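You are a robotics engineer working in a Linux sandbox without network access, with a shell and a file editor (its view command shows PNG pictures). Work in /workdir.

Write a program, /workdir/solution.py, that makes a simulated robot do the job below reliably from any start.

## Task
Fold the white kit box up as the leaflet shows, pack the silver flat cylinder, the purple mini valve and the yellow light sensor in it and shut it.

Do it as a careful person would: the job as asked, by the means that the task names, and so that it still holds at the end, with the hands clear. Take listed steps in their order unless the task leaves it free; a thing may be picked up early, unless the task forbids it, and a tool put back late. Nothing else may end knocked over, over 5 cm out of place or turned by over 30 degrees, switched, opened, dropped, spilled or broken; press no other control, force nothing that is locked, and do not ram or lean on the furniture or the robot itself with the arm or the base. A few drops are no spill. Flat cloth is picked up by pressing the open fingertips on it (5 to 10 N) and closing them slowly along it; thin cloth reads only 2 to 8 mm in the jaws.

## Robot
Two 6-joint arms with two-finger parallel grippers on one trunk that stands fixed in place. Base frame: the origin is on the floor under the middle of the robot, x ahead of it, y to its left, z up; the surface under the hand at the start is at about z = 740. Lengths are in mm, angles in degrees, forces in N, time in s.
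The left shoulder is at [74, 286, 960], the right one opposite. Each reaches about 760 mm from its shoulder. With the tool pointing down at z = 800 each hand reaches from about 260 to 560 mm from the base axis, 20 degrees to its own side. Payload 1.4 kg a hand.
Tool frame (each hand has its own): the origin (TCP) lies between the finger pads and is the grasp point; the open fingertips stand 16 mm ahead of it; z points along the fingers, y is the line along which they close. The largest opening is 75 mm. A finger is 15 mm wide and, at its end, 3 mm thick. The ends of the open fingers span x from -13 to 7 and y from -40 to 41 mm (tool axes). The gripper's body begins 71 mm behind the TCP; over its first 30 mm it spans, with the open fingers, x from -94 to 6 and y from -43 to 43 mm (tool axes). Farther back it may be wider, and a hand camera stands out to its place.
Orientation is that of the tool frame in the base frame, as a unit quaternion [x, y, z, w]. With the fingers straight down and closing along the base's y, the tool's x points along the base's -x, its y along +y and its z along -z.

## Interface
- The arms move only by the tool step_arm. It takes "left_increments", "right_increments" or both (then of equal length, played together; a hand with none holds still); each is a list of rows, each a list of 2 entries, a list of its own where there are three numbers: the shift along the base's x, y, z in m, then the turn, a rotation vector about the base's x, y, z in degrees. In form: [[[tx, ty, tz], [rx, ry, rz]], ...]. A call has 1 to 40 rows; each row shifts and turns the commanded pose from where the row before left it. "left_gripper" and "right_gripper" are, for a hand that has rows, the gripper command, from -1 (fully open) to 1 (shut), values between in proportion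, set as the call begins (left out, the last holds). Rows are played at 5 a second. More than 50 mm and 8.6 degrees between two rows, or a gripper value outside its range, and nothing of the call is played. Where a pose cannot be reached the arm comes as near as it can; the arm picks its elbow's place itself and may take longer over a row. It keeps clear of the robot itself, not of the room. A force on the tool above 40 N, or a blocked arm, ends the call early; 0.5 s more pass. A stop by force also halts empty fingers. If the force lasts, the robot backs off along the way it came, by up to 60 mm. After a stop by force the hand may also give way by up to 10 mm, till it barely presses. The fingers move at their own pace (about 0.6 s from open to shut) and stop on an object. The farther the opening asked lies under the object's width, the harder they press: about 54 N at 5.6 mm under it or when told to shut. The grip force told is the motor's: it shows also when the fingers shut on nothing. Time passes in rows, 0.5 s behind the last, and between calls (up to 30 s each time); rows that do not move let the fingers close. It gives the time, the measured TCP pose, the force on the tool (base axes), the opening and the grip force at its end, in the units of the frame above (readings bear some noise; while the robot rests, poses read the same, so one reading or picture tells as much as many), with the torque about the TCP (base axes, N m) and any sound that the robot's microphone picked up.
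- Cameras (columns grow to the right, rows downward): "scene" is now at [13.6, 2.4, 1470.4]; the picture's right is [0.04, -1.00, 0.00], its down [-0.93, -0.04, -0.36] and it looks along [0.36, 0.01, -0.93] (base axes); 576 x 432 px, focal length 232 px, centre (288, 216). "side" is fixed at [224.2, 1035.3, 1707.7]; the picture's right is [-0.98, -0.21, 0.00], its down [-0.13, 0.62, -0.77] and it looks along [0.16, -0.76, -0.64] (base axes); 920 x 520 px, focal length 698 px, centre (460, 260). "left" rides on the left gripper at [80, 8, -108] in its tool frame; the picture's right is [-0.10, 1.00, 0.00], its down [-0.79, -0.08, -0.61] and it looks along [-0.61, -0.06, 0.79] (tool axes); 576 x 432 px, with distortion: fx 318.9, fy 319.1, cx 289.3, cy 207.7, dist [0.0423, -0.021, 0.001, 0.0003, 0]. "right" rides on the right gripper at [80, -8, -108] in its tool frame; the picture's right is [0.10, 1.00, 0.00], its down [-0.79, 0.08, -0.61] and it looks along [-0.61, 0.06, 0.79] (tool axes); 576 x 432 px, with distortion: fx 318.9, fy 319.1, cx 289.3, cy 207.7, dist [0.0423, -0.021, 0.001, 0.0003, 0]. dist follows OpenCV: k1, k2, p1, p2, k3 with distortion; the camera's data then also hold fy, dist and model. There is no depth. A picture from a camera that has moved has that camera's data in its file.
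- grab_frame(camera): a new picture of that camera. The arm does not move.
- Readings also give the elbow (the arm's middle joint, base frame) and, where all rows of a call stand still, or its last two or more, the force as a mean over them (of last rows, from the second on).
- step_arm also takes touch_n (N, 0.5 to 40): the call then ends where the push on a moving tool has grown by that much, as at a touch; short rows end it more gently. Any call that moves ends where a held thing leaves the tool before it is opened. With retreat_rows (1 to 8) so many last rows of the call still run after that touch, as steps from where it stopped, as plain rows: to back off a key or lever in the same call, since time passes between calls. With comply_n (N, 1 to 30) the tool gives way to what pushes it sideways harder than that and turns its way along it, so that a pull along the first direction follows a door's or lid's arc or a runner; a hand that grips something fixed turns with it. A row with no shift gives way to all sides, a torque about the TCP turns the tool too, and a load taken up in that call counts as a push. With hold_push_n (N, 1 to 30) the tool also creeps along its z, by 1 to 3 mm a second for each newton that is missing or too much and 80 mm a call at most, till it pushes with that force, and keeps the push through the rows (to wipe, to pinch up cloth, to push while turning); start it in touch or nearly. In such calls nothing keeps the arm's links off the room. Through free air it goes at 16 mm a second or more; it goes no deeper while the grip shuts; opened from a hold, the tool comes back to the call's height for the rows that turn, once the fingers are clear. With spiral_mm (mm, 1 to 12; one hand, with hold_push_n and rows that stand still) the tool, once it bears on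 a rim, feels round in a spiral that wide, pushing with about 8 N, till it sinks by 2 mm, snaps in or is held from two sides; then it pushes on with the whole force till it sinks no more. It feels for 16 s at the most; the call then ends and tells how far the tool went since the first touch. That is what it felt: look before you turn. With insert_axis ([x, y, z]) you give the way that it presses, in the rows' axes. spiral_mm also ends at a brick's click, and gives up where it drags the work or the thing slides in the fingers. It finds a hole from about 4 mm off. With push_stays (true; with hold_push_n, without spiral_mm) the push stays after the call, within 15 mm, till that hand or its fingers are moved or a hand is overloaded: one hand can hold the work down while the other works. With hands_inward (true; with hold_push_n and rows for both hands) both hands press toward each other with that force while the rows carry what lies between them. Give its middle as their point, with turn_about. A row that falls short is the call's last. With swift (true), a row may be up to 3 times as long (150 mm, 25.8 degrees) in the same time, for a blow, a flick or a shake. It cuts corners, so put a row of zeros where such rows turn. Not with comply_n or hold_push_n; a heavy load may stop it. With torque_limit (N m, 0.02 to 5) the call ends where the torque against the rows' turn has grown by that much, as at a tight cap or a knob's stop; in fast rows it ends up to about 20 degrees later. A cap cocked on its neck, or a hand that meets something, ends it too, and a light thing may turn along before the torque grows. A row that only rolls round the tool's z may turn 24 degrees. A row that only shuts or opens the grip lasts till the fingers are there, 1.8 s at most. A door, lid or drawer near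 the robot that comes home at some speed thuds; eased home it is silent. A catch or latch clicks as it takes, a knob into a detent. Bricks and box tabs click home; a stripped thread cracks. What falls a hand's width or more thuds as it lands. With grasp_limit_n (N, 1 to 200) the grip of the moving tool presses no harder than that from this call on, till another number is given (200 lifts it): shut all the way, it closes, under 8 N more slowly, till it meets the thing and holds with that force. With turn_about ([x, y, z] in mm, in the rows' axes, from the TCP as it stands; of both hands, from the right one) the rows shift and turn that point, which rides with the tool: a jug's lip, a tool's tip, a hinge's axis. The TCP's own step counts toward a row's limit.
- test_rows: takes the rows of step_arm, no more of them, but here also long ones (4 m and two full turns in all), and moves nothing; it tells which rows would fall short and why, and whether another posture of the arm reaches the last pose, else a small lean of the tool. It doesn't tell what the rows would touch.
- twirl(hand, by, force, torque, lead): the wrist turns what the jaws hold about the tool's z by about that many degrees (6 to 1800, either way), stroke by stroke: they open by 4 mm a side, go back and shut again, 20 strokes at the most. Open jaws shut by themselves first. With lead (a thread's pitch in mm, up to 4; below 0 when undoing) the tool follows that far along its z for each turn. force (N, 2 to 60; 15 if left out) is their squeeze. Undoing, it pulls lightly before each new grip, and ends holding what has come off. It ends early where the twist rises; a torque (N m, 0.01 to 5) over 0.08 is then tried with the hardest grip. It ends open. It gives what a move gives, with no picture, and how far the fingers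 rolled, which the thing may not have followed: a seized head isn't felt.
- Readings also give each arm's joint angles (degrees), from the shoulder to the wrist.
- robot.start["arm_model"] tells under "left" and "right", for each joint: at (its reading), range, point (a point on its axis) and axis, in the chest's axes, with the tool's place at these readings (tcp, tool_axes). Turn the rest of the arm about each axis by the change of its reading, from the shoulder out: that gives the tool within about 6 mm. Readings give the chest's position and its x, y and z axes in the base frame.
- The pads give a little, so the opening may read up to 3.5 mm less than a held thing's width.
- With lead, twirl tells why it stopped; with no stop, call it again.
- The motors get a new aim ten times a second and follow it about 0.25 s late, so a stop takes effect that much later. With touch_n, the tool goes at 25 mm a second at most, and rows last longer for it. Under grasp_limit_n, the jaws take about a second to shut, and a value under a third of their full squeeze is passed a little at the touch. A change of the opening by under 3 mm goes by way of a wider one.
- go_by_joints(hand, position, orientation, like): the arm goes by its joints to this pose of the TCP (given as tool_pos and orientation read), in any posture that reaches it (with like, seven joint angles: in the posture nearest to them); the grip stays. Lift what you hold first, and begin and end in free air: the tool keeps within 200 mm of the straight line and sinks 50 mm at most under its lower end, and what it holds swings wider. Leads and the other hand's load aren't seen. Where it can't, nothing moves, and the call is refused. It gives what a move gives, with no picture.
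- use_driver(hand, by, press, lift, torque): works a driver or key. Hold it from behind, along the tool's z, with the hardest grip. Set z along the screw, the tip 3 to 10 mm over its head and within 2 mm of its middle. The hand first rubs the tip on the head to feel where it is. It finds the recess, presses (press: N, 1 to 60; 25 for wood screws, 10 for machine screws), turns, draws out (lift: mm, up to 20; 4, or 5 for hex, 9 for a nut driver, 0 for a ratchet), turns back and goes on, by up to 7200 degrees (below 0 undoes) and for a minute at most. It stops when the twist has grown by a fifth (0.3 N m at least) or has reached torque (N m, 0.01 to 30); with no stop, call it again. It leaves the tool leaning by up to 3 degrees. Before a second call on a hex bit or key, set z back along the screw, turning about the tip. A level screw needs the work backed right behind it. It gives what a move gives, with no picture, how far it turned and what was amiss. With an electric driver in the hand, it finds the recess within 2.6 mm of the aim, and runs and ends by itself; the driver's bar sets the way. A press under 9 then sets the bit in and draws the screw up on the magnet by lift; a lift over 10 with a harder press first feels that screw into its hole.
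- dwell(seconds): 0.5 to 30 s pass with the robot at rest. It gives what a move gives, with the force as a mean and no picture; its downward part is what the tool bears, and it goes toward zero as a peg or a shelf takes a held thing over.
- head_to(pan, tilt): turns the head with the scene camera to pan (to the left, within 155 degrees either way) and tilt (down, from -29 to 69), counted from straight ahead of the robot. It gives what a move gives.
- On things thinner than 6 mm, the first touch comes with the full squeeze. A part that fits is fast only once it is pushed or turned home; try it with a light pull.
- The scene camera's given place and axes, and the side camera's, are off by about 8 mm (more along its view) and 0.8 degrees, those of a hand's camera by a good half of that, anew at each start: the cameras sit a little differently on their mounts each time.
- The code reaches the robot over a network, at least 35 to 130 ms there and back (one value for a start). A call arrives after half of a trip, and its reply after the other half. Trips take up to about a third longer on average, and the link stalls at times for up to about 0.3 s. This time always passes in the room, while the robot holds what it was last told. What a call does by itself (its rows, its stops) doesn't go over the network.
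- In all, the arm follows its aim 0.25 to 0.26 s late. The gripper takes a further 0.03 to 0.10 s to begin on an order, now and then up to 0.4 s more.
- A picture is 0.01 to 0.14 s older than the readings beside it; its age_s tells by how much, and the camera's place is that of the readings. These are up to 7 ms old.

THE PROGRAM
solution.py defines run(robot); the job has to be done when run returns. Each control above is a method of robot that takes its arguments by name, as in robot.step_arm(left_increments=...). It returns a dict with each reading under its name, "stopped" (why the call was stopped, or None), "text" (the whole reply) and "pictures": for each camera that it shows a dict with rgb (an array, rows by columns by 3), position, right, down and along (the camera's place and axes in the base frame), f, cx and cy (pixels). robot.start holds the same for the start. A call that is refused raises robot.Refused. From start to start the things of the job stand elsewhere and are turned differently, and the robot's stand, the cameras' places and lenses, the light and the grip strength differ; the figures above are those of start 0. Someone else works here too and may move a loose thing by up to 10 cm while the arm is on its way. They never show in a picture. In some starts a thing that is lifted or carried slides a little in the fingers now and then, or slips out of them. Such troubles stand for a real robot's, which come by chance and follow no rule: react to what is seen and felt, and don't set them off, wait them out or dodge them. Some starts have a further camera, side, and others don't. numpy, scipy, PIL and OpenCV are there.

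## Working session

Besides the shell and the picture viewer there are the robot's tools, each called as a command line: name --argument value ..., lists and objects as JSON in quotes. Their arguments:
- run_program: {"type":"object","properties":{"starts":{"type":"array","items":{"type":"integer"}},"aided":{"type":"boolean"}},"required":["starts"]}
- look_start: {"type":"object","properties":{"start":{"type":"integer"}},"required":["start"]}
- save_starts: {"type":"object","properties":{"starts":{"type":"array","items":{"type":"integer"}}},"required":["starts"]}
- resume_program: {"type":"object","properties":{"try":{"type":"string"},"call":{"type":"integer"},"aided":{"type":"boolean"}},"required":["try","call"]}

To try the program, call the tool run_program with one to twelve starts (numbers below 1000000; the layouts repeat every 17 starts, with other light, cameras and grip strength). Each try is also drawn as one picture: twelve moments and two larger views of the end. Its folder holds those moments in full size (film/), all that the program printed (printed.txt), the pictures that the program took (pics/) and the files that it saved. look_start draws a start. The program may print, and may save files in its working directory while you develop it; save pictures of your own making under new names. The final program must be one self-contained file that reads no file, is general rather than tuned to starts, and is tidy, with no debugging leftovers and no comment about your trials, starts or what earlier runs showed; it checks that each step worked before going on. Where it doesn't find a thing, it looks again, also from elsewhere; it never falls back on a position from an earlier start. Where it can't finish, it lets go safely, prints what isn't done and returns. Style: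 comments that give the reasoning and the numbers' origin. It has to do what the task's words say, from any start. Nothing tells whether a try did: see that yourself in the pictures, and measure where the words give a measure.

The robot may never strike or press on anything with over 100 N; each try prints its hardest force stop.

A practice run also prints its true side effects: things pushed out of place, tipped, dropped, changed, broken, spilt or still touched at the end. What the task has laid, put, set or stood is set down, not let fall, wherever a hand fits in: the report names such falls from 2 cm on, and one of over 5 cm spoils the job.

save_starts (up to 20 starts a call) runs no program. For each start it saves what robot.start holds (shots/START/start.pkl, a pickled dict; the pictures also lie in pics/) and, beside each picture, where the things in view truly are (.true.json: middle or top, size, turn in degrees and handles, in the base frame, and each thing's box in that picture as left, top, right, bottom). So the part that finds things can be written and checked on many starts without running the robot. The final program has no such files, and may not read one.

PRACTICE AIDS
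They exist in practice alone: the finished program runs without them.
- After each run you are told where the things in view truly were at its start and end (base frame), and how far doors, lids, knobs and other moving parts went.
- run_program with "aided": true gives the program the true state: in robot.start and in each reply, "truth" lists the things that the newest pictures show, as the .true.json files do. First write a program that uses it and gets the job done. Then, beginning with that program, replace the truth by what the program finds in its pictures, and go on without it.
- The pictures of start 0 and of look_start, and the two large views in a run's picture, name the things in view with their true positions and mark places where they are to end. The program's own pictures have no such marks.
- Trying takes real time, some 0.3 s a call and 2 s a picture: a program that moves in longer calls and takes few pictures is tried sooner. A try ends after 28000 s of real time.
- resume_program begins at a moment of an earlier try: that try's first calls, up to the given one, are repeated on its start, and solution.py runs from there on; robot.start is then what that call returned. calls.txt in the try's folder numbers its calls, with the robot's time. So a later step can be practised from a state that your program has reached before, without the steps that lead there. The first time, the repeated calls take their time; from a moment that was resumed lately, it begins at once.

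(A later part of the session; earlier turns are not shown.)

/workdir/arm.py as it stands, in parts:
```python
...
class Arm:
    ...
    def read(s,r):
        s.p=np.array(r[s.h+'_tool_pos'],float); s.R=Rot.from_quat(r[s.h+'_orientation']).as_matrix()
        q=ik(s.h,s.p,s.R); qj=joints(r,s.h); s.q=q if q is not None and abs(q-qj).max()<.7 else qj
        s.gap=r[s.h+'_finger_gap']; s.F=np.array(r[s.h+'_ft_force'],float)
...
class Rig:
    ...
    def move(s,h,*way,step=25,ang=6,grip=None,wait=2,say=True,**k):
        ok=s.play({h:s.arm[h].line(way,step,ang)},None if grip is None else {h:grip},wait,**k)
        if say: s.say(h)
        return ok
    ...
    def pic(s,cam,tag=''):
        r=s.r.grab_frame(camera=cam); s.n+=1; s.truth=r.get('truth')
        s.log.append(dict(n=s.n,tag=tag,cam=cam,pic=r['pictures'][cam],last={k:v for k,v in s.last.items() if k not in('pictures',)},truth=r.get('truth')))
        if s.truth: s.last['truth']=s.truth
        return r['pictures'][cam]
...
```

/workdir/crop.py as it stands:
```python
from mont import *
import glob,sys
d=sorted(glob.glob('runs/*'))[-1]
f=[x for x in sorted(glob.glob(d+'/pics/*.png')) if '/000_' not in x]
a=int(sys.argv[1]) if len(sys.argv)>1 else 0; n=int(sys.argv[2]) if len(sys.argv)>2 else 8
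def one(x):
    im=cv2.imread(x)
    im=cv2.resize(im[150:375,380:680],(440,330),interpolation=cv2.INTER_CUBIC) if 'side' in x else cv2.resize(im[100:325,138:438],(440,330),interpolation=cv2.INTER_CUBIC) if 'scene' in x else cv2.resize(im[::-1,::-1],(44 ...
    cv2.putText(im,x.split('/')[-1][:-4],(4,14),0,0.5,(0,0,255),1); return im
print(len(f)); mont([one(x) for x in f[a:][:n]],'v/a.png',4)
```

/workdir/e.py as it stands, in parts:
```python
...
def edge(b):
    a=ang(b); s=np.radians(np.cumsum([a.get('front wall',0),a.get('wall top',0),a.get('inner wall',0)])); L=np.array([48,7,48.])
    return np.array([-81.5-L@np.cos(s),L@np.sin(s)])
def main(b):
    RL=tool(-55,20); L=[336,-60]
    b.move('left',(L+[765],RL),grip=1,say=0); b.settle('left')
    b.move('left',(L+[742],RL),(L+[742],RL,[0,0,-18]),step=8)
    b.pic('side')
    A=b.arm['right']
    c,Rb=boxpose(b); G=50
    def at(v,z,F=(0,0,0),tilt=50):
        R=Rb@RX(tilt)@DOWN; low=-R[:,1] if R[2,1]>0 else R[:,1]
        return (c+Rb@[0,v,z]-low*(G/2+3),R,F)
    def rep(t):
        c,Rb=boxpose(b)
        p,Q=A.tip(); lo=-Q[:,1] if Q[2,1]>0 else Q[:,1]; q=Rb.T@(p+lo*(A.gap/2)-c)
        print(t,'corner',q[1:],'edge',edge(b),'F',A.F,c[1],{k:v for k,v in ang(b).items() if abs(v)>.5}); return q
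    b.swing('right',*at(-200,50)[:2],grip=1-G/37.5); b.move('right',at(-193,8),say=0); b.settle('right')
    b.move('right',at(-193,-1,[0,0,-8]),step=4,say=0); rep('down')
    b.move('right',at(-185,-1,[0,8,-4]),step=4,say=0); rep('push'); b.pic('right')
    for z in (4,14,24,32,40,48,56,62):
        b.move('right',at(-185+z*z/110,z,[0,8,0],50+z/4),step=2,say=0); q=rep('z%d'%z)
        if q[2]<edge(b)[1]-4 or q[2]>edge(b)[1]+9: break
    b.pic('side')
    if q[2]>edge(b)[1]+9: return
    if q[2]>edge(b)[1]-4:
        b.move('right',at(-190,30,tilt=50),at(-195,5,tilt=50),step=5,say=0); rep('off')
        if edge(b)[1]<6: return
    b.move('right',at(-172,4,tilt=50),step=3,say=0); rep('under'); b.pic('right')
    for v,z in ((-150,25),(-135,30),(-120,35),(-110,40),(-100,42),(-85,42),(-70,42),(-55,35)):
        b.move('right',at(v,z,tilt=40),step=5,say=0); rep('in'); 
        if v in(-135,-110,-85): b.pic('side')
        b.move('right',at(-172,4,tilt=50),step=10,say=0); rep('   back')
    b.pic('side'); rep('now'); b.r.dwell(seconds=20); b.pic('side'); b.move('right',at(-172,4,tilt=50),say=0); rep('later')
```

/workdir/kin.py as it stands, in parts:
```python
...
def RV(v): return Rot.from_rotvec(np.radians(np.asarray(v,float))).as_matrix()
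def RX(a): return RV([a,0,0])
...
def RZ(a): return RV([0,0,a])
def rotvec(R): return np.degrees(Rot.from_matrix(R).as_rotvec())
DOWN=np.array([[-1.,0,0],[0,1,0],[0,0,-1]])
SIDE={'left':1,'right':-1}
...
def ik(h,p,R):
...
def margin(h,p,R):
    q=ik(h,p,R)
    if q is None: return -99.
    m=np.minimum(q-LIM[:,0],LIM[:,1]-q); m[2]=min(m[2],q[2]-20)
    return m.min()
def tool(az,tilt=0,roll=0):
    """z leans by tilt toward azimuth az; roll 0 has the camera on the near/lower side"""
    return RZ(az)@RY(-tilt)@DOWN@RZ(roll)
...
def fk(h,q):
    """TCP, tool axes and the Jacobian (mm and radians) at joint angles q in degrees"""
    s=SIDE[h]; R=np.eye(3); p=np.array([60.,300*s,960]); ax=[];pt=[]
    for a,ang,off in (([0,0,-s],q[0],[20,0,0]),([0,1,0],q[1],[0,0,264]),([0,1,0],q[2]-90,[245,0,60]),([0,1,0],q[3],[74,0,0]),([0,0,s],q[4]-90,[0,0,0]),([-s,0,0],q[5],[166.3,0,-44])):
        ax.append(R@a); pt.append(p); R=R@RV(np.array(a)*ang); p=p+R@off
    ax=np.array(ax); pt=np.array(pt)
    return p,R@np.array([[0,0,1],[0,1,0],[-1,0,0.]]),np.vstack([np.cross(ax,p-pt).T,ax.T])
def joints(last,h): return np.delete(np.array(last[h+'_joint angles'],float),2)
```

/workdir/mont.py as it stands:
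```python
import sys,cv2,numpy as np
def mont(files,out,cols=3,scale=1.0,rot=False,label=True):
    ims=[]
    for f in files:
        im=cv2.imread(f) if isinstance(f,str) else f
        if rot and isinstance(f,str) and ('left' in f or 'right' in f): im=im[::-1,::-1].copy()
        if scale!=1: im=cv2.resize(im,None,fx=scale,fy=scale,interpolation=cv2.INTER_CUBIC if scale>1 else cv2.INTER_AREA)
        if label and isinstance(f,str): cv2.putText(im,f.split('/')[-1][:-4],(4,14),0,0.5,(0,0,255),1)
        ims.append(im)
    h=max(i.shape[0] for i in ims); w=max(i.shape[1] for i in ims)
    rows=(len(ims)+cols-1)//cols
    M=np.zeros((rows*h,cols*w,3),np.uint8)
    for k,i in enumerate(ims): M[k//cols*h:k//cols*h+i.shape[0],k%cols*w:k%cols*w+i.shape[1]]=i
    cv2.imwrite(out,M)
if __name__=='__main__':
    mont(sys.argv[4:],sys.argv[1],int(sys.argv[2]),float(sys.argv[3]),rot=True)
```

run_program --starts '[0]' --aided true

```text
start 0: the program ran to its end; ended at 30 s after 20 calls; force stops 0; side effects: kit box is still touched; picture: runs/018_start0/film.png
truly, at the start (base frame, mm): white kit box middle [336.0, -121.0, 741.0], turned -1.0 degrees; silver flat cylinder middle [525.0, 406.0, 749.0], turned 67.0 degrees; white kit box inside top [336.0, -119.0, 743.0], turned -1.0 degrees; purple mini valve middle [571.0, -339.0, 749.0], turned -53.0 degrees; yellow light sensor middle [548.0, -484.0, 749.0], turned 134.0 degrees; white kit box left lid wing middle [234.0, 90.0, 741.0], turned to 0.0 degrees (shut 90.0, open 0.0); white kit box left back ear middle [223.0, -14.0, 741.0], turned to 0.0 degrees (shut 90.0, open 0.0); white kit box lid middle [340.0, 85.0, 741.0], turned to 0.0 degrees (shut 90.0, open 0.0); white kit box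 back wall middle [338.0, -15.0, 741.0], turned to -0.0 degrees (shut 90.0, open 0.0); white kit box lid flap middle [341.0, 181.0, 741.0], turned to 0.0 degrees (shut 90.0, open 0.0); white kit box left side middle [221.0, -119.0, 741.0], turned to 0.0 degrees (shut 90.0, open 0.0); white kit box right lid wing middle [445.0, 87.0, 741.0], turned to 0.0 degrees (shut 90.0, open 0.0); white kit box right back ear middle [453.0, -17.0, 741.0], turned to 0.0 degrees (shut 90.0, open 0.0); white kit box right side middle [452.0, -123.0, 741.0], turned to 0.0 degrees (shut 90.0, open 0.0); white kit box left front ear middle [219.0, -227.0, 741.0], turned to -0.0 degrees (shut 90.0, open 0.0); white kit box inner wall middle [334.0, -281.0, 741.0], turned to 0.0 degrees (shut 90.0, open 0.0)
truly, at the end (base frame, mm): white kit box middle [336.0, -121.0, 741.0], turned -1.0 degrees; silver flat cylinder middle [525.0, 406.0, 749.0], turned 67.0 degrees; white kit box inside top [336.0, -119.0, 743.0], turned -1.0 degrees; purple mini valve middle [571.0, -339.0, 749.0], turned -53.0 degrees; yellow light sensor middle [548.0, -484.0, 749.0], turned 134.0 degrees; white kit box back wall middle [338.0, -15.0, 741.0], turned to 0.2 degrees (shut 90.0, open 0.0); white kit box inner wall middle [334.0, -281.0, 742.0], turned to -0.1 degrees (shut 90.0, open 0.0); white kit box wall top middle [334.0, -254.0, 742.0], turned to -0.3 degrees (shut 90.0, open 0.0); white kit box front wall middle [335.0, -226.0, 742.0], turned to 0.2 degrees (shut 90.0, open 0.0); white kit box left back ear middle [223.0, -14.0, 742.0], turned to 0.2 degrees (shut 90.0, open 0.0); white kit box left side middle [221.0, -119.0, 742.0], turned to 0.1 degrees (shut 90.0, open 0.0); white kit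 box right back ear middle [454.0, -17.0, 742.0], turned to 0.2 degrees (shut 90.0, open 0.0); white kit box right side middle [452.0, -122.0, 742.0], turned to 0.1 degrees (shut 90.0, open 0.0); white kit box lid middle [340.0, 86.0, 742.0], turned to -0.2 degrees (shut 90.0, open 0.0); white kit box right front ear middle [450.0, -230.0, 742.0], turned to -0.0 degrees (shut 90.0, open 0.0); white kit box left front ear middle [219.0, -226.0, 742.0], turned to -0.0 degrees (shut 90.0, open 0.0)
truly, parts that move: white kit box left lid wing turns from 90 (shut) to 0 (open) degrees: 0 at the start, 0 to 0 on the way, 0 at the end; white kit box left back ear turns from 90 (shut) to 0 (open) degrees: 0 at the start, 0 to 0.2 on the way, 0.2 at the end; white kit box lid turns from 90 (shut) to 0 (open) degrees: 0 at the start, -0.2 to 0 on the way, -0.2 at the end; white kit box back wall turns from 90 (shut) to 0 (open) degrees: -0 at the start, -0 to 0.2 on the way, 0.2 at the end; white kit box lid flap turns from 90 (shut) to 0 (open) degrees: 0 at the start, 0 to 0 on the way, 0 at the end; white kit box left side turns from 90 (shut) to 0 (open) degrees: 0 at the start, 0 to 0.1 on the way, 0.1 at the end; white kit box right lid wing turns from 90 (shut) to 0 (open) degrees: 0 at the start, 0 to 0 on the way, -0 at the end; white kit box right back ear turns from 90 (shut) to 0 (open) degrees: 0 at the start, 0 to 0.2 on the way, 0.2 at the end
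```

```bash
cd /workdir; ./lg; python3 crop.py 0 12
```

```text
5 l tip [331.9 -54.9 741.3] err [-4.1 5.1 -0.7] [0.9 0.7 -0.1] F [-1.2 0. 21.6] gap 0.0
down corner [-195.6 -2.2] edge [-184.5 0. ] F [-3.6 0.7 10.3] -121.0 {}
push corner [-179. 0.9] edge [-184.5 0. ] F [2.4 -7.4 -0.2] -121.0 {}
z4 corner [-178.6 8.3] edge [-184.3 6.6] F [-0.2 -5.1 -4. ] -121.0 {'inner wall': 1.3, 'wall top': 1.6, 'front wall': 2.2}
z14 corner [-176.7 18.8] edge [-182.6 18. ] F [-0.5 -3.4 -1.9] -121.0 {'inner wall': 4.2, 'wall top': 4.7, 'front wall': 5.6}
z24 corner [-172.6 30.7] edge [-179. 30.5] F [-2.1 -1.7 0.8] -121.0 {'inner wall': 7.4, 'wall top': 8.1, 'front wall': 9.6}
z32 corner [-169.4 38. ] edge [-175.6 38.3] F [-1.5 -2.8 0.8] -121.0 {'inner wall': 9.2, 'wall top': 10.2, 'front wall': 12.4}
z40 corner [-149.9 57. ] edge [-184.5 -0. ] F [-2.1 0.7 0.9] -121.0 {}

3
```

```bash
cd /workdir; python3 - <<'P'
s=open('e.py').read()
a=s.index("    for z in (4,14"); e=s.index("    b.pic('side')\n    if q[2]")
s=s[:a]+"""    q=rep('push'); O=q[1:]-edge(b)
    for k in (2,5,9,13,17,21,25,29):
        t=np.radians(np.cumsum([1.3*k,1.08*k,k])); Lg=np.array([48,7,48.]); v,z=np.array([-81.5-Lg@np.cos(t),Lg@np.sin(t)])+O
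        m=(t[0]+t[2])/2; f=9*np.array([0,np.cos(m),-np.sin(m)])+min(k/4,4)*np.array([0,np.sin(m),np.cos(m)])
        b.move('right',at(v-3,z-2,f,max(50-np.degrees(t[2])*.6,15)),step=3,say=0); q=rep('k%d'%k)
        if q[2]<edge(b)[1]-4 or q[2]>edge(b)[1]+9: break
"""+s[e:]
s=s.replace("    if q[2]>edge(b)[1]+9: return\n    if q[2]>edge(b)[1]-4:\n        b.move('right',at(-190,30,tilt=50)","    if 1:\n        b.move('right',at(q[1]-10,q[2]+20,tilt=40),at(-200,80),at(-200,30,tilt=50)")
open('e.py','w').write(s)
P
cat kin.py arm.py e.py > solution.py
```

```text
(no output)
```

run_program --starts '[0]' --aided true

```text
start 0: the program ran to its end; ended at 114 s after 45 calls; force stops 0; side effects: kit box is still touched; kit box inner is still touched; picture: runs/019_start0/film.png
truly, at the start (base frame, mm): white kit box middle [336.0, -121.0, 741.0], turned -1.0 degrees; silver flat cylinder middle [525.0, 406.0, 749.0], turned 67.0 degrees; white kit box inside top [336.0, -119.0, 743.0], turned -1.0 degrees; purple mini valve middle [571.0, -339.0, 749.0], turned -53.0 degrees; yellow light sensor middle [548.0, -484.0, 749.0], turned 134.0 degrees; white kit box left lid wing middle [234.0, 90.0, 741.0], turned to 0.0 degrees (shut 90.0, open 0.0); white kit box left back ear middle [223.0, -14.0, 741.0], turned to 0.0 degrees (shut 90.0, open 0.0); white kit box lid middle [340.0, 85.0, 741.0], turned to 0.0 degrees (shut 90.0, open 0.0); white kit box back wall middle [338.0, -15.0, 741.0], turned to -0.0 degrees (shut 90.0, open 0.0); white kit box lid flap middle [341.0, 181.0, 741.0], turned to 0.0 degrees (shut 90.0, open 0.0); white kit box left side middle [221.0, -119.0, 741.0], turned to 0.0 degrees (shut 90.0, open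 0.0); white kit box right lid wing middle [445.0, 87.0, 741.0], turned to 0.0 degrees (shut 90.0, open 0.0); white kit box right back ear middle [453.0, -17.0, 741.0], turned to 0.0 degrees (shut 90.0, open 0.0); white kit box right side middle [452.0, -123.0, 741.0], turned to 0.0 degrees (shut 90.0, open 0.0); white kit box left front ear middle [219.0, -227.0, 741.0], turned to -0.0 degrees (shut 90.0, open 0.0); white kit box inner wall middle [334.0, -281.0, 741.0], turned to 0.0 degrees (shut 90.0, open 0.0)
truly, at the end (base frame, mm): white kit box middle [338.0, -117.0, 741.0], turned 0.0 degrees; silver flat cylinder middle [525.0, 406.0, 749.0], turned 67.0 degrees; white kit box inside top [338.0, -115.0, 743.0], turned 0.0 degrees; purple mini valve middle [571.0, -339.0, 749.0], turned -53.0 degrees; yellow light sensor middle [548.0, -484.0, 749.0], turned 134.0 degrees; white kit box inner wall middle [339.0, -259.0, 790.0], turned to -1.6 degrees (shut 90.0, open 0.0); white kit box back wall middle [338.0, -11.0, 741.0], turned to 0.0 degrees (shut 90.0, open 0.0); white kit box wall top middle [339.0, -241.0, 770.0], turned to 17.3 degrees (shut 90.0, open 0.0); white kit box front wall middle [339.0, -219.0, 755.0], turned to 32.6 degrees (shut 90.0, open 0.0); white kit box left back ear middle [223.0, -12.0, 742.0], turned to 0.4 degrees (shut 90.0, open 0.0); white kit box left side middle [223.0, -117.0, 742.0], turned to 0.1 degrees (shut 90.0, open 0.0); white kit box right back ear middle [454.0, -12.0, 742.0], turned to 0.4 degrees (shut 90.0, open 0.0); white kit box right front ear middle [454.0, -224.0, 742.0], turned to 0.0 degrees (shut 90.0, open 0.0); white kit box right side middle [454.0, -117.0, 742.0], turned to 0.1 degrees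 (shut 90.0, open 0.0); white kit box left front ear middle [223.0, -225.0, 742.0], turned to 0.0 degrees (shut 90.0, open 0.0); white kit box lid middle [338.0, 89.0, 742.0], turned to -0.0 degrees (shut 90.0, open 0.0)
truly, parts that move: white kit box left lid wing turns from 90 (shut) to 0 (open) degrees: 0 at the start, 0 to 0 on the way, 0 at the end; white kit box left back ear turns from 90 (shut) to 0 (open) degrees: 0 at the start, 0 to 0.4 on the way, 0.4 at the end; white kit box lid turns from 90 (shut) to 0 (open) degrees: 0 at the start, -0.1 to 0 on the way, -0 at the end; white kit box back wall turns from 90 (shut) to 0 (open) degrees: -0 at the start, -0 to 0.1 on the way, 0 at the end; white kit box lid flap turns from 90 (shut) to 0 (open) degrees: 0 at the start, 0 to 0 on the way, 0 at the end; white kit box left side turns from 90 (shut) to 0 (open) degrees: 0 at the start, 0 to 0.1 on the way, 0.1 at the end; white kit box right lid wing turns from 90 (shut) to 0 (open) degrees: 0 at the start, 0 to 0 on the way, -0 at the end; white kit box right back ear turns from 90 (shut) to 0 (open) degrees: 0 at the start, 0 to 0.4 on the way, 0.4 at the end
```

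```bash
cd /workdir; ./lg; python3 crop.py 0 12
```

```text
5 l tip [333.5 -56.1 741.3] err [-2.5 3.9 -0.7] [0.8 0.5 -0. ] F [-0.4 -0.4 21.3] gap 0.0
down corner [-198.2 -2.6] edge [-184.5 0. ] F [-2.6 0.3 10. ] -121.0 {}
push corner [-179.7 1.5] edge [-184.5 0. ] F [2.4 -7.4 -0.3] -120.0 {}
push corner [-179.7 1.5] edge [-184.5 0. ] F [2.4 -7.4 -0.3] -120.0 {}
k2 corner [-177.9 13.1] edge [-183.6 11.7] F [3.2 -12. -3.1] -120.0 {'inner wall': 3.4, 'wall top': 3.7, 'front wall': 3.0}
k5 corner [-174.3 27.3] edge [-179.9 26.7] F [3.7 -12. -0.8] -120.0 {'inner wall': 8.4, 'wall top': 8.9, 'front wall': 6.5}
k9 corner [-165.7 43.5] edge [-171.1 43.5] F [4.3 -11.3 -0.2] -120.0 {'inner wall': 14.3, 'wall top': 16.4, 'front wall': 10.5}
k13 corner [-127.3 60.3] edge [-183.8 8.9] F [4.7 -2.1 -1.5] -120.0 {'wall top': 10.7, 'inner wall': -1.6}
off corner [-194.1 10.4] edge [-183.8 9. ] F [0.4 -1.5 2.6] -120.0 {'inner wall': -1.5, 'wall top': 10.7}
under corner [-180.1 5.6] edge [-184.1 6.9] F [2.4 -8.5 -2.8] -120.0 {'inner wall': -1.3, 'wall top': 8.3}
in corner [-173.7 24.9] edge [-177.8 26.3] F [4. -9.4 -0.7] -120.0 {'inner wall': 6.3, 'wall top': 23.1}
 back corner [-180.9 5.3] edge [-184.1 6.9] F [-4.9 0.8 2.6] -120.0 {'inner wall': -1.5, 'wall top': 8.5}
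in corner [-168.5 31.3] edge [-173.3 33.1] F [3.5 -14.4 2.9] -120.0 {'inner wall': 9.8, 'wall top': 28.7}
 back corner [-180.3 7.1] edge [-183.8 8.6] F [-5.5 1.5 3.1] -120.0 {'inner wall': -0.7, 'wall top': 9.6}
in corner [-161.5 38.5] edge [-165.6 41.2] F [2.6 -14.7 6.9] -118.0 {'inner wall': 14.3, 'wall top': 36.4}
 back corner [-181.2 6.6] edge [-183.9 8.1] F [-2.2 0.5 1.1] -118.0 {'inner wall': -1.5, 'wall top': 9.8}
in corner [-118.8 52.4] edge [-120. 54.6] F [-0.1 -3.2 4.8] -118.0 {'inner wall': 11.7, 'wall top': 89.1, 'front wall': 0.7}
 back corner [-173.5 9. ] edge [-166.9 41.2] F [-4. 3.3 2.8] -118.0 {'inner wall': 1.4, 'wall top': 44.8, 'front wall': 1.1}
in corner [-114.4 40.3] edge [-102.3 65.2] F [5.4 -6.5 -2.7] -118.0 {'inner wall': 6.3, 'wall top': 91.5, 'front wall': 19.4}
 back corner [-174.7 9.3] edge [-161.3 49.6] F [-3.8 3.8 3.1] -118.0 {'inner wall': 1.4, 'wall top': 47.4, 'front wall': 5.8}
in corner [-99.7 44. ] edge [-72.4 62.9] F [5.2 -8.5 -0.1] -118.0 {'inner wall': 5.8, 'wall top': 99, 'front wall': 41.2}
 back corner [-174.5 8.8] edge [-156.4 58.4] F [-4.2 4.4 2.1] -118.0 {'wall top': 45.5, 'front wall': 13.5}
in corner [-74.5 51.4] edge [-32.7 72.3] F [5.2 -4.2 2.7] -118.0 {'wall top': 64.2, 'front wall': 89.4}
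 back corner [-174. 10.] edge [-158.1 61.9] F [-4.2 3.6 3.8] -118.0 {'inner wall': -1.7, 'wall top': 35.6, 'front wall': 20.7}
in corner [-73.3 31.7] edge [-64.2 101.5] F [4. -6.8 -1.1] -118.0 {'inner wall': -4.1, 'front wall': 101.7}
STOP ['stopped in row 4 (right hand): the held thing left the tool; the commanded pose is now the measured one']
 back corner [-85.4 27.2] edge [-81.1 102. ] F [3.3 -4.4 -1.1] -118.0 {'wall top': 17.5, 'inner wall': -1.5, 'front wall': 81.6}
now corner [-85.4 27.2] edge [-81.1 101.9] F [3.3 -4.4 -1.1] -118.0 {'wall top': 17.8, 'inner wall': -1.5, 'front wall': 81.4}
later corner [-170.6 13. ] edge [-158.4 67.1] F [-4.6 3.5 2.5] -117.0 {'inner wall': -1.6, 'wall top': 17.3, 'front wall': 32.6}

9
```

```bash
cd /workdir
cat > arm.py <<'E'
KP=np.array([80,80,80,10,10,10.]); FRICTION=np.array([.25,1.25,.75,.55,.55,.55]); TIP=16.
class Arm:
    def __init__(s,hand,reading):
        s.h=hand; s.offset=np.zeros(6); s.sag=np.zeros(6); s.give=np.zeros(6); s.point=np.array([0,0,TIP])
        s.way=np.zeros(6); s.q=None; s.load=np.zeros(3); s.qcmd=None
        s.read(reading); s.resync()
    def read(s,r):
        s.p=np.array(r[s.h+'_tool_pos'],float); s.R=Rot.from_quat(r[s.h+'_orientation']).as_matrix()
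        q=ik(s.h,s.p,s.R); qj=joints(r,s.h); q=q if q is not None and abs(q-qj).max()<.7 else qj
        if s.qcmd is not None:
            s.slid=np.where(abs(q-s.q)>.25,np.sign(q-s.q),0)
            w=1/(FRICTION*np.where(s.slid==0,.7,.4)+.05); A=np.degrees(s.jac(q).T/1000/KP[:,None])
            s.load=np.linalg.lstsq(A*w[:,None],(s.qcmd-q-s.slid*FRICTION*.8)*w,rcond=None)[0]
        s.q=q; s.gap=r[s.h+'_finger_gap']; s.F=np.array(r[s.h+'_ft_force'],float)
    def resync(s):
        s.cmd=(s.p,s.R); s.qcmd=s.q.copy(); s.qdes=s.q.copy(); s.way[:]=0; s.force=np.zeros(3); s.load=np.zeros(3); s.aim=s.tip()
    def use(s,point):
        s.aim=(s.aim[0]+s.aim[1]@(np.asarray(point,float)-s.point),s.aim[1]); s.point=np.array(point,float)
    def jac(s,q):
        p,R,J=fk(s.h,q); return J[:3]+np.cross(J[3:].T,R@s.point).T
    def bend(s,q,F): return s.offset+s.sag*fk(s.h,q)[2][2]/1000-s.give*(s.jac(q).T@F)/1000
    def tip(s):
        p,R,_=fk(s.h,s.q+s.bend(s.q,s.load)); return p+R@s.point,R
    def solve(s,p,R,F=np.zeros(3)):
        q=ik(s.h,p-R@s.point,R)
        assert q is not None and margin(s.h,p-R@s.point,R)>0,('unreachable',s.h,p,q)
        return q-s.bend(q-s.bend(q,F),F)
    def command(s,q,force):
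        s.way=np.clip(s.way+(q-s.qdes)/.2,-1,1); s.qdes=q; s.force=force
        return q+s.way*FRICTION+np.degrees(s.jac(q).T@force/1000/KP)
    def line(s,way,step=25,ang=6):
        """joint commands along straight lines through way: (tip, axes[, force])"""
        out=[]
        for w in way:
            p,R=np.asarray(w[0],float),w[1]; F=np.asarray(w[2],float) if len(w)>2 else np.zeros(3)
            p0,R0=s.aim; F0=s.force; rv=rotvec(R@R0.T)
            n=int(max(1,np.ceil(np.linalg.norm(p-p0)/step),np.ceil(np.linalg.norm(rv)/ang),np.ceil(np.linalg.norm(F-F0)/4)))
            for t in np.arange(1,n+1)/n: out.append(s.command(s.solve(p0+t*(p-p0),RV(t*rv)@R0,F0+t*(F-F0)),F0+t*(F-F0)))
            s.aim=(p,R)
        return out
    def swing(s,p,R):
        q0,q1=s.qdes,s.solve(np.asarray(p,float),R); n=int(max(1,np.ceil((abs(q1-q0)/[4,4,5,7,7,7]).max())))
        s.aim=(np.asarray(p,float),R)
        return [s.command(q0+t*(q1-q0),np.zeros(3)) for t in np.arange(1,n+1)/n]
    def rows(s,qs):
        rows=[]
        for q in qs:
            p,R,_=fk(s.h,q); d,w=p-s.cmd[0],rotvec(R@s.cmd[1].T)
            n=int(max(1,np.ceil(np.linalg.norm(d)/48),np.ceil(np.linalg.norm(w)/8.4)))
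            rows+=[[(d/n/1000).tolist(),(w/n).tolist()]]*n; s.cmd=(p,R); s.qcmd=q
        return rows
STILL=[[0,0,0],[0,0,0]]
class Stop(Exception): pass
class Rig:
    def __init__(s,robot):
        s.r=robot; s.last=robot.start; s.arm={h:Arm(h,robot.start) for h in SIDE}; s.n=0; s.log=[]
    def play(s,plans,grip=None,wait=1,**k):
        rows={h:s.arm[h].rows(q) for h,q in plans.items()}; n=max(len(r) for r in rows.values())+wait
        for h in rows: rows[h]+=[STILL]*(n-len(rows[h]))
        for h,g in (grip or {}).items(): k[h+'_gripper']=1-g/37.5
        for i in range(0,n,40):
            s.last=s.r.step_arm(**{h+'_increments':r[i:i+40] for h,r in rows.items()},**k); s.n+=1
            for a in s.arm.values(): a.read(s.last)
            if s.last['stopped'] or 'out of reach' in s.last['text'] or 'fell short' in s.last['text']:
                print('STOP',s.extra())
                for h in (s.arm if s.last['stopped'] else rows): s.arm[h].resync()
                raise Stop()
        if s.extra(): print('   note',s.extra())
        return True
    def extra(s):
        known=('stops so far','time','left_','right_','chest','head pan','left joints allow','right joints allow')
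        return [l[:250] for l in s.last['text'].split('\n') if not l.startswith(known)] or ''
    def move(s,h,*way,step=25,ang=6,gap=None,wait=1,**k):
        return s.play({h:s.arm[h].line(way,step,ang)},None if gap is None else {h:gap},wait,**k)
    def swing(s,h,p,R,gap=None,wait=1): return s.play({h:s.arm[h].swing(p,R)},None if gap is None else {h:gap},wait)
    def say(s,h,tag=''):
        a=s.arm[h]; p,R=a.tip(); print(s.n,h[0],tag,'tip',p,'err',p-a.aim[0],rotvec(R@a.aim[1].T),'load',a.load,'gap',a.gap)
    def pic(s,cam,tag=''):
        r=s.r.grab_frame(camera=cam); s.n+=1; s.truth=r.get('truth')
        s.log.append(dict(n=s.n,tag=tag,cam=cam,pic=r['pictures'][cam],last={k:v for k,v in s.last.items() if k not in('pictures',)},truth=r.get('truth'),load={h:a.load for h,a in s.arm.items()}))
        if s.truth: s.last['truth']=s.truth
        return r['pictures'][cam]
    def save(s): pickle.dump(s.log,open('log.pkl','wb'))
def boxpose(b):
    t={x['name']:x for x in b.last['truth']}['white kit box']; return np.array(t['centre'][:2]+[740.]),RZ(t['yaw'])
def ang(b): return {t['name'][14:]:t['now'] for t in b.last['truth'] if 'now' in t}
def state(b,m=1.5):
    t={x['name']:x for x in b.last['truth']}.get('white kit box',{})
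    short=lambda k:''.join(w[0] for w in k.split()[:-1])+k.split()[-1]
    return f"box {t.get('centre')} {t.get('yaw')} {t.get('tilt') or ''} "+' '.join(f'{short(k)}={v:.0f}' for k,v in sorted(ang(b).items()) if abs(v)>m)
_f=open('log.txt','w')
def print(*a): _f.write(' '.join(str(x) for x in a)+'\n'); _f.flush()
def run(robot):
    b=Rig(robot)
    try: main(b)
    except Stop: b.pic('side')
    finally: b.save()
E
cat > e.py <<'E'
def main(b):
    RL=tool(-55,20); L=[350,-60]
    b.move('left',(L+[765],RL),gap=0)
    b.move('left',(L+[742],RL),(L+[742],RL,[0,0,-20]),step=8); b.say('left')
    b.pic('side')
    A=b.arm['right']
    c,Rb=boxpose(b); G=50; A.use([0,-G/2,16]); O=np.zeros(3)
    def at(p,F=(0,0,0),tilt=50): return (c+Rb@(p+O),Rb@RX(tilt)@DOWN,Rb@F)
    def rep(t):
        c,Rb=boxpose(b); q=Rb.T@(A.tip()[0]-c)-O
        print(b.n,t,q,'load',A.load,state(b)); return q
    def go(t,*w,step=4): b.move('right',*w,step=step); return rep(t)
    b.swing('right',*at([112,-155,50])[:2],gap=G); go('over',at([112,-152,9]),step=25)
    go('down',at([112,-150,1.5],[0,0,-6]))
    q=go('push',at([112,-138,2],[0,7,-4])); O[1:]=q[1]+140.5,q[2]-2; b.pic('right')
    for a in (5,15,25,35):
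        t=np.radians(a); e=np.array([0,-np.cos(t),np.sin(t)]); n=np.array([0,np.sin(t),np.cos(t)])
        go('a%d'%a,at(np.array([112,-78.3,1.5])+62*e,-7*e+n*a/25,50-a*.6),step=3)
    go('off',at([112,-140,42],tilt=30)); go('low',at([120,-155,20],tilt=45),at([120,-155,6],tilt=60),step=10)
    if ang(b)['right front ear']<5: return
    go('under',at([122,-130,5],tilt=65),at([124,-100,5],[0,1,0],tilt=68),step=6); b.pic('right')
    go('under',at([126,-65,5],[0,3,0],tilt=68),step=6); b.pic('right'); b.pic('side')
    def arc(a,f):
        t=np.radians(a); e=np.array([np.cos(t),0,np.sin(t)]); n=np.array([-e[2],0,e[0]])
        return at(np.array([91.5+7*np.sin(t),-65,1.5])+38*e-n*2,n*f,68)
    rest=10
    for a,dw in ((25,0),(45,0),(65,0),(90,0),(90,20),(120,0),(150,0),(170,0)):
        F=min(1.5+a*.11,13)
        go('in%d'%a,*[arc(x,F*np.clip((x-rest)/(a-rest),0,1)) for x in np.linspace(max(rest-5,8),a,7)],step=6)
        if dw: b.r.dwell(seconds=dw)
        if a in(90,150): b.pic('side')
        go('    back',*[arc(x,F*np.clip((x-a*.55)/(a*.45),0,1)) for x in np.linspace(a,max(a*.25,8),7)],step=8); rest=ang(b)['right side']
    b.r.dwell(seconds=20); go('later',A.aim); b.pic('side')
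E
cat kin.py arm.py e.py > solution.py
```

```text
(no output)
```

run_program --starts '[0]' --aided true

```text
start 0: the program ran to its end; ended at 120 s after 42 calls; force stops 0; side effects: kit box is still touched; picture: runs/020_start0/film.png
truly, at the start (base frame, mm): white kit box middle [336.0, -121.0, 741.0], turned -1.0 degrees; silver flat cylinder middle [525.0, 406.0, 749.0], turned 67.0 degrees; white kit box inside top [336.0, -119.0, 743.0], turned -1.0 degrees; purple mini valve middle [571.0, -339.0, 749.0], turned -53.0 degrees; yellow light sensor middle [548.0, -484.0, 749.0], turned 134.0 degrees; white kit box left lid wing middle [234.0, 90.0, 741.0], turned to 0.0 degrees (shut 90.0, open 0.0); white kit box left back ear middle [223.0, -14.0, 741.0], turned to 0.0 degrees (shut 90.0, open 0.0); white kit box lid middle [340.0, 85.0, 741.0], turned to 0.0 degrees (shut 90.0, open 0.0); white kit box back wall middle [338.0, -15.0, 741.0], turned to -0.0 degrees (shut 90.0, open 0.0); white kit box lid flap middle [341.0, 181.0, 741.0], turned to 0.0 degrees (shut 90.0, open 0.0); white kit box left side middle [221.0, -119.0, 741.0], turned to 0.0 degrees (shut 90.0, open 0.0); white kit box right lid wing middle [445.0, 87.0, 741.0], turned to 0.0 degrees (shut 90.0, open 0.0); white kit box right back ear middle [453.0, -17.0, 741.0], turned to 0.0 degrees (shut 90.0, open 0.0); white kit box right side middle [452.0, -123.0, 741.0], turned to 0.0 degrees (shut 90.0, open 0.0); white kit box left front ear middle [219.0, -227.0, 741.0], turned to -0.0 degrees (shut 90.0, open 0.0); white kit box inner wall middle [334.0, -281.0, 741.0], turned to 0.0 degrees (shut 90.0, open 0.0)
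truly, at the end (base frame, mm): white kit box middle [318.0, -108.0, 741.0], turned -8.0 degrees; silver flat cylinder middle [525.0, 406.0, 749.0], turned 67.0 degrees; white kit box inside top [318.0, -106.0, 743.0], turned -8.0 degrees; purple mini valve middle [589.0, -285.0, 749.0], turned -62.0 degrees; yellow light sensor middle [548.0, -484.0, 749.0], turned 134.0 degrees; white kit box back wall middle [333.0, -3.0, 742.0], turned to 0.4 degrees (shut 90.0, open 0.0); white kit box right front ear middle [418.0, -230.0, 747.0], turned to 11.2 degrees (shut 90.0, open 0.0); white kit box right side middle [433.0, -124.0, 742.0], turned to 0.1 degrees (shut 90.0, open 0.0); white kit box right back ear middle [447.0, -20.0, 742.0], turned to 1.1 degrees (shut 90.0, open 0.0); white kit box left back ear middle [218.0, 12.0, 742.0], turned to 1.6 degrees (shut 90.0, open 0.0); white kit box left side middle [204.0, -92.0, 742.0], turned to 0.1 degrees (shut 90.0, open 0.0); white kit box lid middle [346.0, 96.0, 742.0], turned to -0.4 degrees (shut 90.0, open 0.0); white kit box front wall middle [304.0, -213.0, 742.0], turned to 0.4 degrees (shut 90.0, open 0.0); white kit box right lid wing middle [451.0, 85.0, 742.0], turned to 0.0 degrees (shut 90.0, open 0.0); white kit box wall top middle [300.0, -240.0, 742.0], turned to -0.3 degrees (shut 90.0, open 0.0); white kit box left lid wing middle [242.0, 114.0, 742.0], turned to 0.1 degrees (shut 90.0, open 0.0)
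truly, parts that move: white kit box left lid wing turns from 90 (shut) to 0 (open) degrees: 0 at the start, 0 to 0.1 on the way, 0.1 at the end; white kit box left back ear turns from 90 (shut) to 0 (open) degrees: 0 at the start, 0 to 8.8 on the way, 1.6 at the end; white kit box lid turns from 90 (shut) to 0 (open) degrees: 0 at the start, -0.6 to 0 on the way, -0.4 at the end; white kit box back wall turns from 90 (shut) to 0 (open) degrees: -0 at the start, -0 to 9.4 on the way, 0.4 at the end; white kit box lid flap turns from 90 (shut) to 0 (open) degrees: 0 at the start, 0 to 0 on the way, 0 at the end; white kit box left side turns from 90 (shut) to 0 (open) degrees: 0 at the start, 0 to 0.1 on the way, 0.1 at the end; white kit box right lid wing turns from 90 (shut) to 0 (open) degrees: 0 at the start, 0 to 0 on the way, 0 at the end; white kit box right back ear turns from 90 (shut) to 0 (open) degrees: 0 at the start, 0 to 8.5 on the way, 1.1 at the end
```

```bash
cd /workdir; ./lg; python3 crop.py 0 12
```

```text
2 l tip [343.6 -54.6 739.3] err [-6.4 5.4 -2.7] [1.3 0.8 -0.5] load [0.1 -0.4 -20.7] gap 0.0
5 over [108.1 -149.6 6.5] load [0.1 -0.3 0.7] box [336, -121, 741] -1.0 
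6 down [110.6 -151.2 -3.5] load [0. 0.7 -4.4] box [336, -121, 741] -1.0 
7 push [108.4 -131.4 -0.2] load [0.1 4.9 -2.3] box [337, -121, 741] -1.0 
9 a5 [109.2 -140.2 3.6] load [-0.6 7.4 -1.8] box [337, -120, 741] -1.0 
10 a15 [108.9 -139.9 15.9] load [-0.5 7.1 -2.5] box [337, -120, 741] 0.0 rfear=12
11 a25 [110.9 -135.6 28.2] load [-0.6 6.9 -4. ] box [337, -120, 741] 0.0 rfear=24
12 a35 [112.1 -129.2 38.3] load [-1. 6.3 -5.1] box [337, -120, 741] 0.0 rfear=35
13 off [107.5 -140.7 42. ] load [-0. -0.5 0.8] box [337, -120, 741] 0.0 rfear=12
14 low [114.8 -160.8 4. ] load [-0.2 0.6 0.6] box [337, -120, 741] 0.0 rfear=12
15 under [124.9 -106.2 9.5] load [-0.1 2.5 -1.2] box [337, -120, 741] 0.0 rfear=25
17 under [129.5 -83.8 6.3] load [-1.3 7.5 -2. ] box [339, -118, 741] 1.0 rfear=44 rside=7
20 in25 [129.8 -84. 10.4] load [-2.7 5.6 2.5] box [339, -118, 742] 1.0 1 rfear=40 rside=8
21 back [130.2 -83.6 7. ] load [0. 5.1 -1.4] box [339, -118, 742] 1.0 rfear=38 rside=8
22 in45 [118.2 -81.4 22.8] load [-3.9 4.6 3.4] box [339, -118, 750] 1.0 6 bwall=6 lbear=6 rbear=5 rfear=37 rside=9
23 back [123.4 -80.4 0.5] load [0.3 2.7 1.2] box [339, -118, 741] 1.0 rfear=28 rside=4
24 in65 [102.1 -79. 27. ] load [-5.5 3.2 3.9] box [339, -117, 755] 1.0 9 bwall=9 lbear=9 rbear=8 rfear=30 rside=6
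25 back [115.5 -82.2 0.2] load [2.3 2.5 1.6] box [340, -117, 742] 2.0 lbear=2 rfear=29 rside=4
26 in90 [87.6 -81.7 23.2] load [-8.1 4.2 2.3] box [333, -114, 754] -1.0 9 bwall=9 fwall=2 lbear=8 rbear=8 rfear=27 rside=2
28 back [121.1 -82. 0.8] load [2.9 2.7 2.1] box [335, -115, 741] 0.0 lbear=2 rfear=28 rside=5
29 in90 [87.5 -81.7 22.1] load [-8.3 3.8 2.4] box [332, -113, 753] -1.0 8 bwall=8 lbear=8 rbear=8 rfear=29 rside=2
31 back [127.6 -81.4 1.5] load [2.4 2.4 2. ] box [332, -113, 741] -1.0 lbear=2 rfear=28 rside=5
32 in120 [85.7 -84.5 1.4] load [-7.1 4.1 -0.4] box [317, -108, 743] -8.0 1 fwall=2 rfear=28 rside=2
33 back [152.6 -60.3 19.5] load [0.9 0.6 0. ] box [318, -108, 741] -8.0 lbear=2 rfear=25
34 in150 [51.3 -79.2 1.6] load [-0.5 0.7 -6.1] box [318, -108, 741] -8.0 lbear=2 rfear=2
36 back [152. -60.8 23.4] load [0.7 0.7 0. ] box [318, -108, 741] -8.0 lbear=2 rfear=12
37 in170 [54.2 -77.6 -0.5] load [1.9 2.5 -11.4] box [318, -108, 741] -8.0 lbear=2
38 back [151.6 -61.8 26.4] load [-0.3 0.8 0.2] box [318, -108, 741] -8.0 lbear=2 rfear=11
39 later [151.9 -60.8 26. ] load [0. 1.2 0.3] box [318, -108, 741] -8.0 lbear=2 rfear=11

9
```

```bash
cd /workdir; cat > e.py <<'E'
def main(b):
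    RL=tool(-65,22); L=[345,-118]
    b.move('left',(L+[765],RL),gap=0)
    b.move('left',(L+[742],RL),(L+[742],RL,[0,0,-20]),step=8); b.say('left')
    b.pic('side')
    A=b.arm['right']
    c,Rb=boxpose(b); G=30; A.use([0,-G/2,16]); O=np.zeros(3)
    def at(p,F=(0,0,0),tilt=50,yaw=0): return (c+Rb@(p+O),Rb@RZ(yaw)@RX(tilt)@DOWN,Rb@F)
    def rep(t):
        c,Rb=boxpose(b); q=Rb.T@(A.tip()[0]-c)-O
        print(b.n,t,q,'load',A.load,state(b)); return q
    def go(t,*w,step=4): b.move('right',*w,step=step); return rep(t)
    b.swing('right',*at([115,-155,50])[:2],gap=G); go('over',at([115,-152,9]),step=25)
    go('down',at([115,-150,1.5],[0,0,-6]))
    q=go('push',at([115,-138,2],[0,7,-4])); O[1:]=q[1]+140.5,q[2]-2; b.pic('right')
    def ear(a):
        t=np.radians(a); e=np.array([0,-np.cos(t),np.sin(t)]); n=np.array([0,np.sin(t),np.cos(t)])
        return at(np.array([115,-78.3,1.5])+62*e,-6*e+n*a/25,50-a*.4)
    go('ear',*[ear(a) for a in (5,15,25,32)])
    O[1]=3
    go('off',at([115,-142,40],tilt=38)); go('low',at([125,-155,20],tilt=45),at([128,-152,4],tilt=52),step=10)
    if ang(b)['right front ear']<5: return
    go('under',at([129,-130,4],tilt=52),at([130,-88,4],[0,3,0],tilt=52),step=6); b.pic('right')
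    def arc(a,f,v=-88,fy=3,tilt=52,yaw=0,r=38):
        t=np.radians(a); e=np.array([np.cos(t),0,np.sin(t)]); n=np.array([-e[2],0,e[0]])
        return at(np.array([91.5+6*np.sin(t),v,1.5])+r*e-n*2,n*f+[0,fy,0],tilt,yaw)
    go('lift',arc(15,2),arc(25,4)); go('lift',arc(35,5),arc(45,6)); b.pic('side')
    go('down',arc(30,2),arc(20,0,-92,0),at([145,-95,8]),at([155,-50,6],tilt=45,yaw=25),step=10)
    rest=ang(b)['right side']
    if rest<8: return
    ar=lambda a,f:arc(a,f,-50,0,40,20,40)
    go('in',ar(10,0)); b.pic('right')
    for a,dw in ((45,0),(65,0),(90,0),(90,20),(120,0),(150,0),(170,0)):
        F=min(1.5+a*.11,13)
        go('in%d'%a,*[ar(x,F*np.clip((x-rest)/(a-rest),0,1)) for x in np.linspace(max(rest-5,8),a,7)],step=6)
        if dw: b.r.dwell(seconds=dw)
        if a in(90,150): b.pic('side')
        go('    back',*[ar(x,F*np.clip((x-a*.55)/(a*.45),0,1)) for x in np.linspace(a,max(a*.25,8),7)],step=8); rest=ang(b)['right side']
    b.r.dwell(seconds=20); go('later',A.aim); b.pic('side')
E
cat kin.py arm.py e.py > solution.py
```

```text
(no output)
```

run_program --starts '[0]' --aided true

```text
start 0: the program crashed; ended at 27 s after 16 calls; force stops 0; side effects: kit box is still touched; kit box right front ear is still touched; picture: runs/021_start0/film.png
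truly, at the start (base frame, mm): white kit box middle [336.0, -121.0, 741.0], turned -1.0 degrees; silver flat cylinder middle [525.0, 406.0, 749.0], turned 67.0 degrees; white kit box inside top [336.0, -119.0, 743.0], turned -1.0 degrees; purple mini valve middle [571.0, -339.0, 749.0], turned -53.0 degrees; yellow light sensor middle [548.0, -484.0, 749.0], turned 134.0 degrees; white kit box left lid wing middle [234.0, 90.0, 741.0], turned to 0.0 degrees (shut 90.0, open 0.0); white kit box left back ear middle [223.0, -14.0, 741.0], turned to 0.0 degrees (shut 90.0, open 0.0); white kit box lid middle [340.0, 85.0, 741.0], turned to 0.0 degrees (shut 90.0, open 0.0); white kit box back wall middle [338.0, -15.0, 741.0], turned to -0.0 degrees (shut 90.0, open 0.0); white kit box lid flap middle [341.0, 181.0, 741.0], turned to 0.0 degrees (shut 90.0, open 0.0); white kit box left side middle [221.0, -119.0, 741.0], turned to 0.0 degrees (shut 90.0, open 0.0); white kit box right lid wing middle [445.0, 87.0, 741.0], turned to 0.0 degrees (shut 90.0, open 0.0); white kit box right back ear middle [453.0, -17.0, 741.0], turned to 0.0 degrees (shut 90.0, open 0.0); white kit box right side middle [452.0, -123.0, 741.0], turned to 0.0 degrees (shut 90.0, open 0.0); white kit box left front ear middle [219.0, -227.0, 741.0], turned to -0.0 degrees (shut 90.0, open 0.0); white kit box inner wall middle [334.0, -281.0, 741.0], turned to 0.0 degrees (shut 90.0, open 0.0)
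truly, at the end (base frame, mm): white kit box middle [336.0, -120.0, 741.0], turned -1.0 degrees; silver flat cylinder middle [525.0, 406.0, 749.0], turned 67.0 degrees; white kit box inside top [336.0, -119.0, 743.0], turned -1.0 degrees; purple mini valve middle [571.0, -339.0, 749.0], turned -53.0 degrees; yellow light sensor middle [548.0, -484.0, 749.0], turned 134.0 degrees; white kit box right front ear middle [450.0, -197.0, 771.0], turned to 95.1 degrees (shut 90.0, open 0.0); white kit box back wall middle [337.0, -15.0, 741.0], turned to 0.1 degrees (shut 90.0, open 0.0); white kit box right side middle [452.0, -122.0, 742.0], turned to 1.9 degrees (shut 90.0, open 0.0); white kit box front wall middle [335.0, -226.0, 741.0], turned to -0.0 degrees (shut 90.0, open 0.0); white kit box left side middle [221.0, -119.0, 742.0], turned to 0.1 degrees (shut 90.0, open 0.0); white kit box wall top middle [335.0, -254.0, 742.0], turned to -0.0 degrees (shut 90.0, open 0.0); white kit box inner wall middle [335.0, -280.0, 742.0], turned to -0.0 degrees (shut 90.0, open 0.0); white kit box right back ear middle [453.0, -16.0, 742.0], turned to 0.1 degrees (shut 90.0, open 0.0); white kit box left back ear middle [222.0, -14.0, 742.0], turned to 0.1 degrees (shut 90.0, open 0.0); white kit box left front ear middle [220.0, -227.0, 742.0], turned to -0.0 degrees (shut 90.0, open 0.0); white kit box lid middle [338.0, 86.0, 742.0], turned to -0.1 degrees (shut 90.0, open 0.0)
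truly, parts that move: white kit box left lid wing turns from 90 (shut) to 0 (open) degrees: 0 at the start, 0 to 0 on the way, 0 at the end; white kit box left back ear turns from 90 (shut) to 0 (open) degrees: 0 at the start, 0 to 0.1 on the way, 0.1 at the end; white kit box lid turns from 90 (shut) to 0 (open) degrees: 0 at the start, -0.1 to 0 on the way, -0.1 at the end; white kit box back wall turns from 90 (shut) to 0 (open) degrees: -0 at the start, -0 to 0.1 on the way, 0.1 at the end; white kit box lid flap turns from 90 (shut) to 0 (open) degrees: 0 at the start, 0 to 0 on the way, 0 at the end; white kit box left side turns from 90 (shut) to 0 (open) degrees: 0 at the start, 0 to 0.1 on the way, 0.1 at the end; white kit box right lid wing turns from 90 (shut) to 0 (open) degrees: 0 at the start, 0 to 0 on the way, 0 at the end; white kit box right back ear turns from 90 (shut) to 0 (open) degrees: 0 at the start, 0 to 0.1 on the way, 0.1 at the end
Traceback (most recent call last):
  File "solution.py", line 141, in run
    try: main(b)
         ~~~~^^^
  File "solution.py", line 171, in main
    go('down',arc(30,2),arc(20,0,-92,0),at([145,-95,8]),at([155,-50,6],tilt=45,yaw=25),step=10)
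    ~~^^^^^^^^^^^^^^^^^^^^^^^^^^^^^^^^^^^^^^^^^^^^^^^^^^^^^^^^^^^^^^^^^^^^^^^^^^^^^^^^^^^^^^^^^
  File "solution.py", line 155, in go
    def go(t,*w,step=4): b.move('right',*w,step=step); return rep(t)
                         ~~~~~~^^^^^^^^^^^^^^^^^^^^^^
  File "solution.py", line 120, in move
    return s.play({h:s.arm[h].line(way,step,ang)},None if gap is None else {h:gap},wait,**k)
                     ~~~~~~~~~~~~~^^^^^^^^^^^^^^
  File "solution.py", line 84, in line
    for t in np.arange(1,n+1)/n: out.append(s.command(s.solve(p0+t*(p-p0),RV(t*rv)@R0,F0+t*(F-F0)),F0+t*(F-F0)))
                                                      ~~~~~~~^^^^^^^^^^^^^^^^^^^^^^^^^^^^^^^^^^^^^
  File "solution.py", line 72, in solve
    assert q is not None and margin(s.h,p-R@s.point,R)>0,('unreachable',s.h,p,q)
           ^^^^^^^^^^^^^^^^^^^^^^^^^^^^^^^^^^^^^^^^^^^^^
AssertionError: ('unreachable', 'right', array([ 490.2, -170.7,  744. ]), None)
```

```bash
cd /workdir; ./lg; python3 crop.py 0 12
```

```text
2 l tip [339.5 -112. 739.7] err [-5.5 6. -2.3] [1.3 0.7 -0.5] load [-0.1 -0.7 -20.7] gap 0.0
5 over [110.7 -150.8 6. ] load [0.2 0.3 -0. ] box [336, -121, 741] -1.0 
6 down [113.2 -153. -3.7] load [0.1 1.4 -5. ] box [336, -121, 741] -1.0 
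7 push [112.4 -131.7 0. ] load [0.4 4.1 -1.2] box [336, -120, 741] -1.0 
9 ear [115.4 -129.1 35.9] load [-0.3 6. -4.7] box [336, -120, 741] -1.0 rfear=34
10 off [116.1 -141.5 42.2] load [-0.1 0.3 -1.1] box [336, -120, 741] -1.0 rfear=12
11 low [129.2 -154.2 3.6] load [-0.2 -0.1 1. ] box [336, -120, 741] -1.0 rfear=12
12 under [123.8 -82.3 1.3] load [-0.1 1.1 0.6] box [336, -120, 741] -1.0 rfear=30
14 lift [121.1 -81.1 10.6] load [-1.4 0.9 5.1] box [336, -120, 741] -1.0 rfear=35 rside=12
15 lift [100. -73.7 42. ] load [-0.7 1.5 0.3] box [336, -120, 741] -1.0 rfear=95 rside=2

4
```

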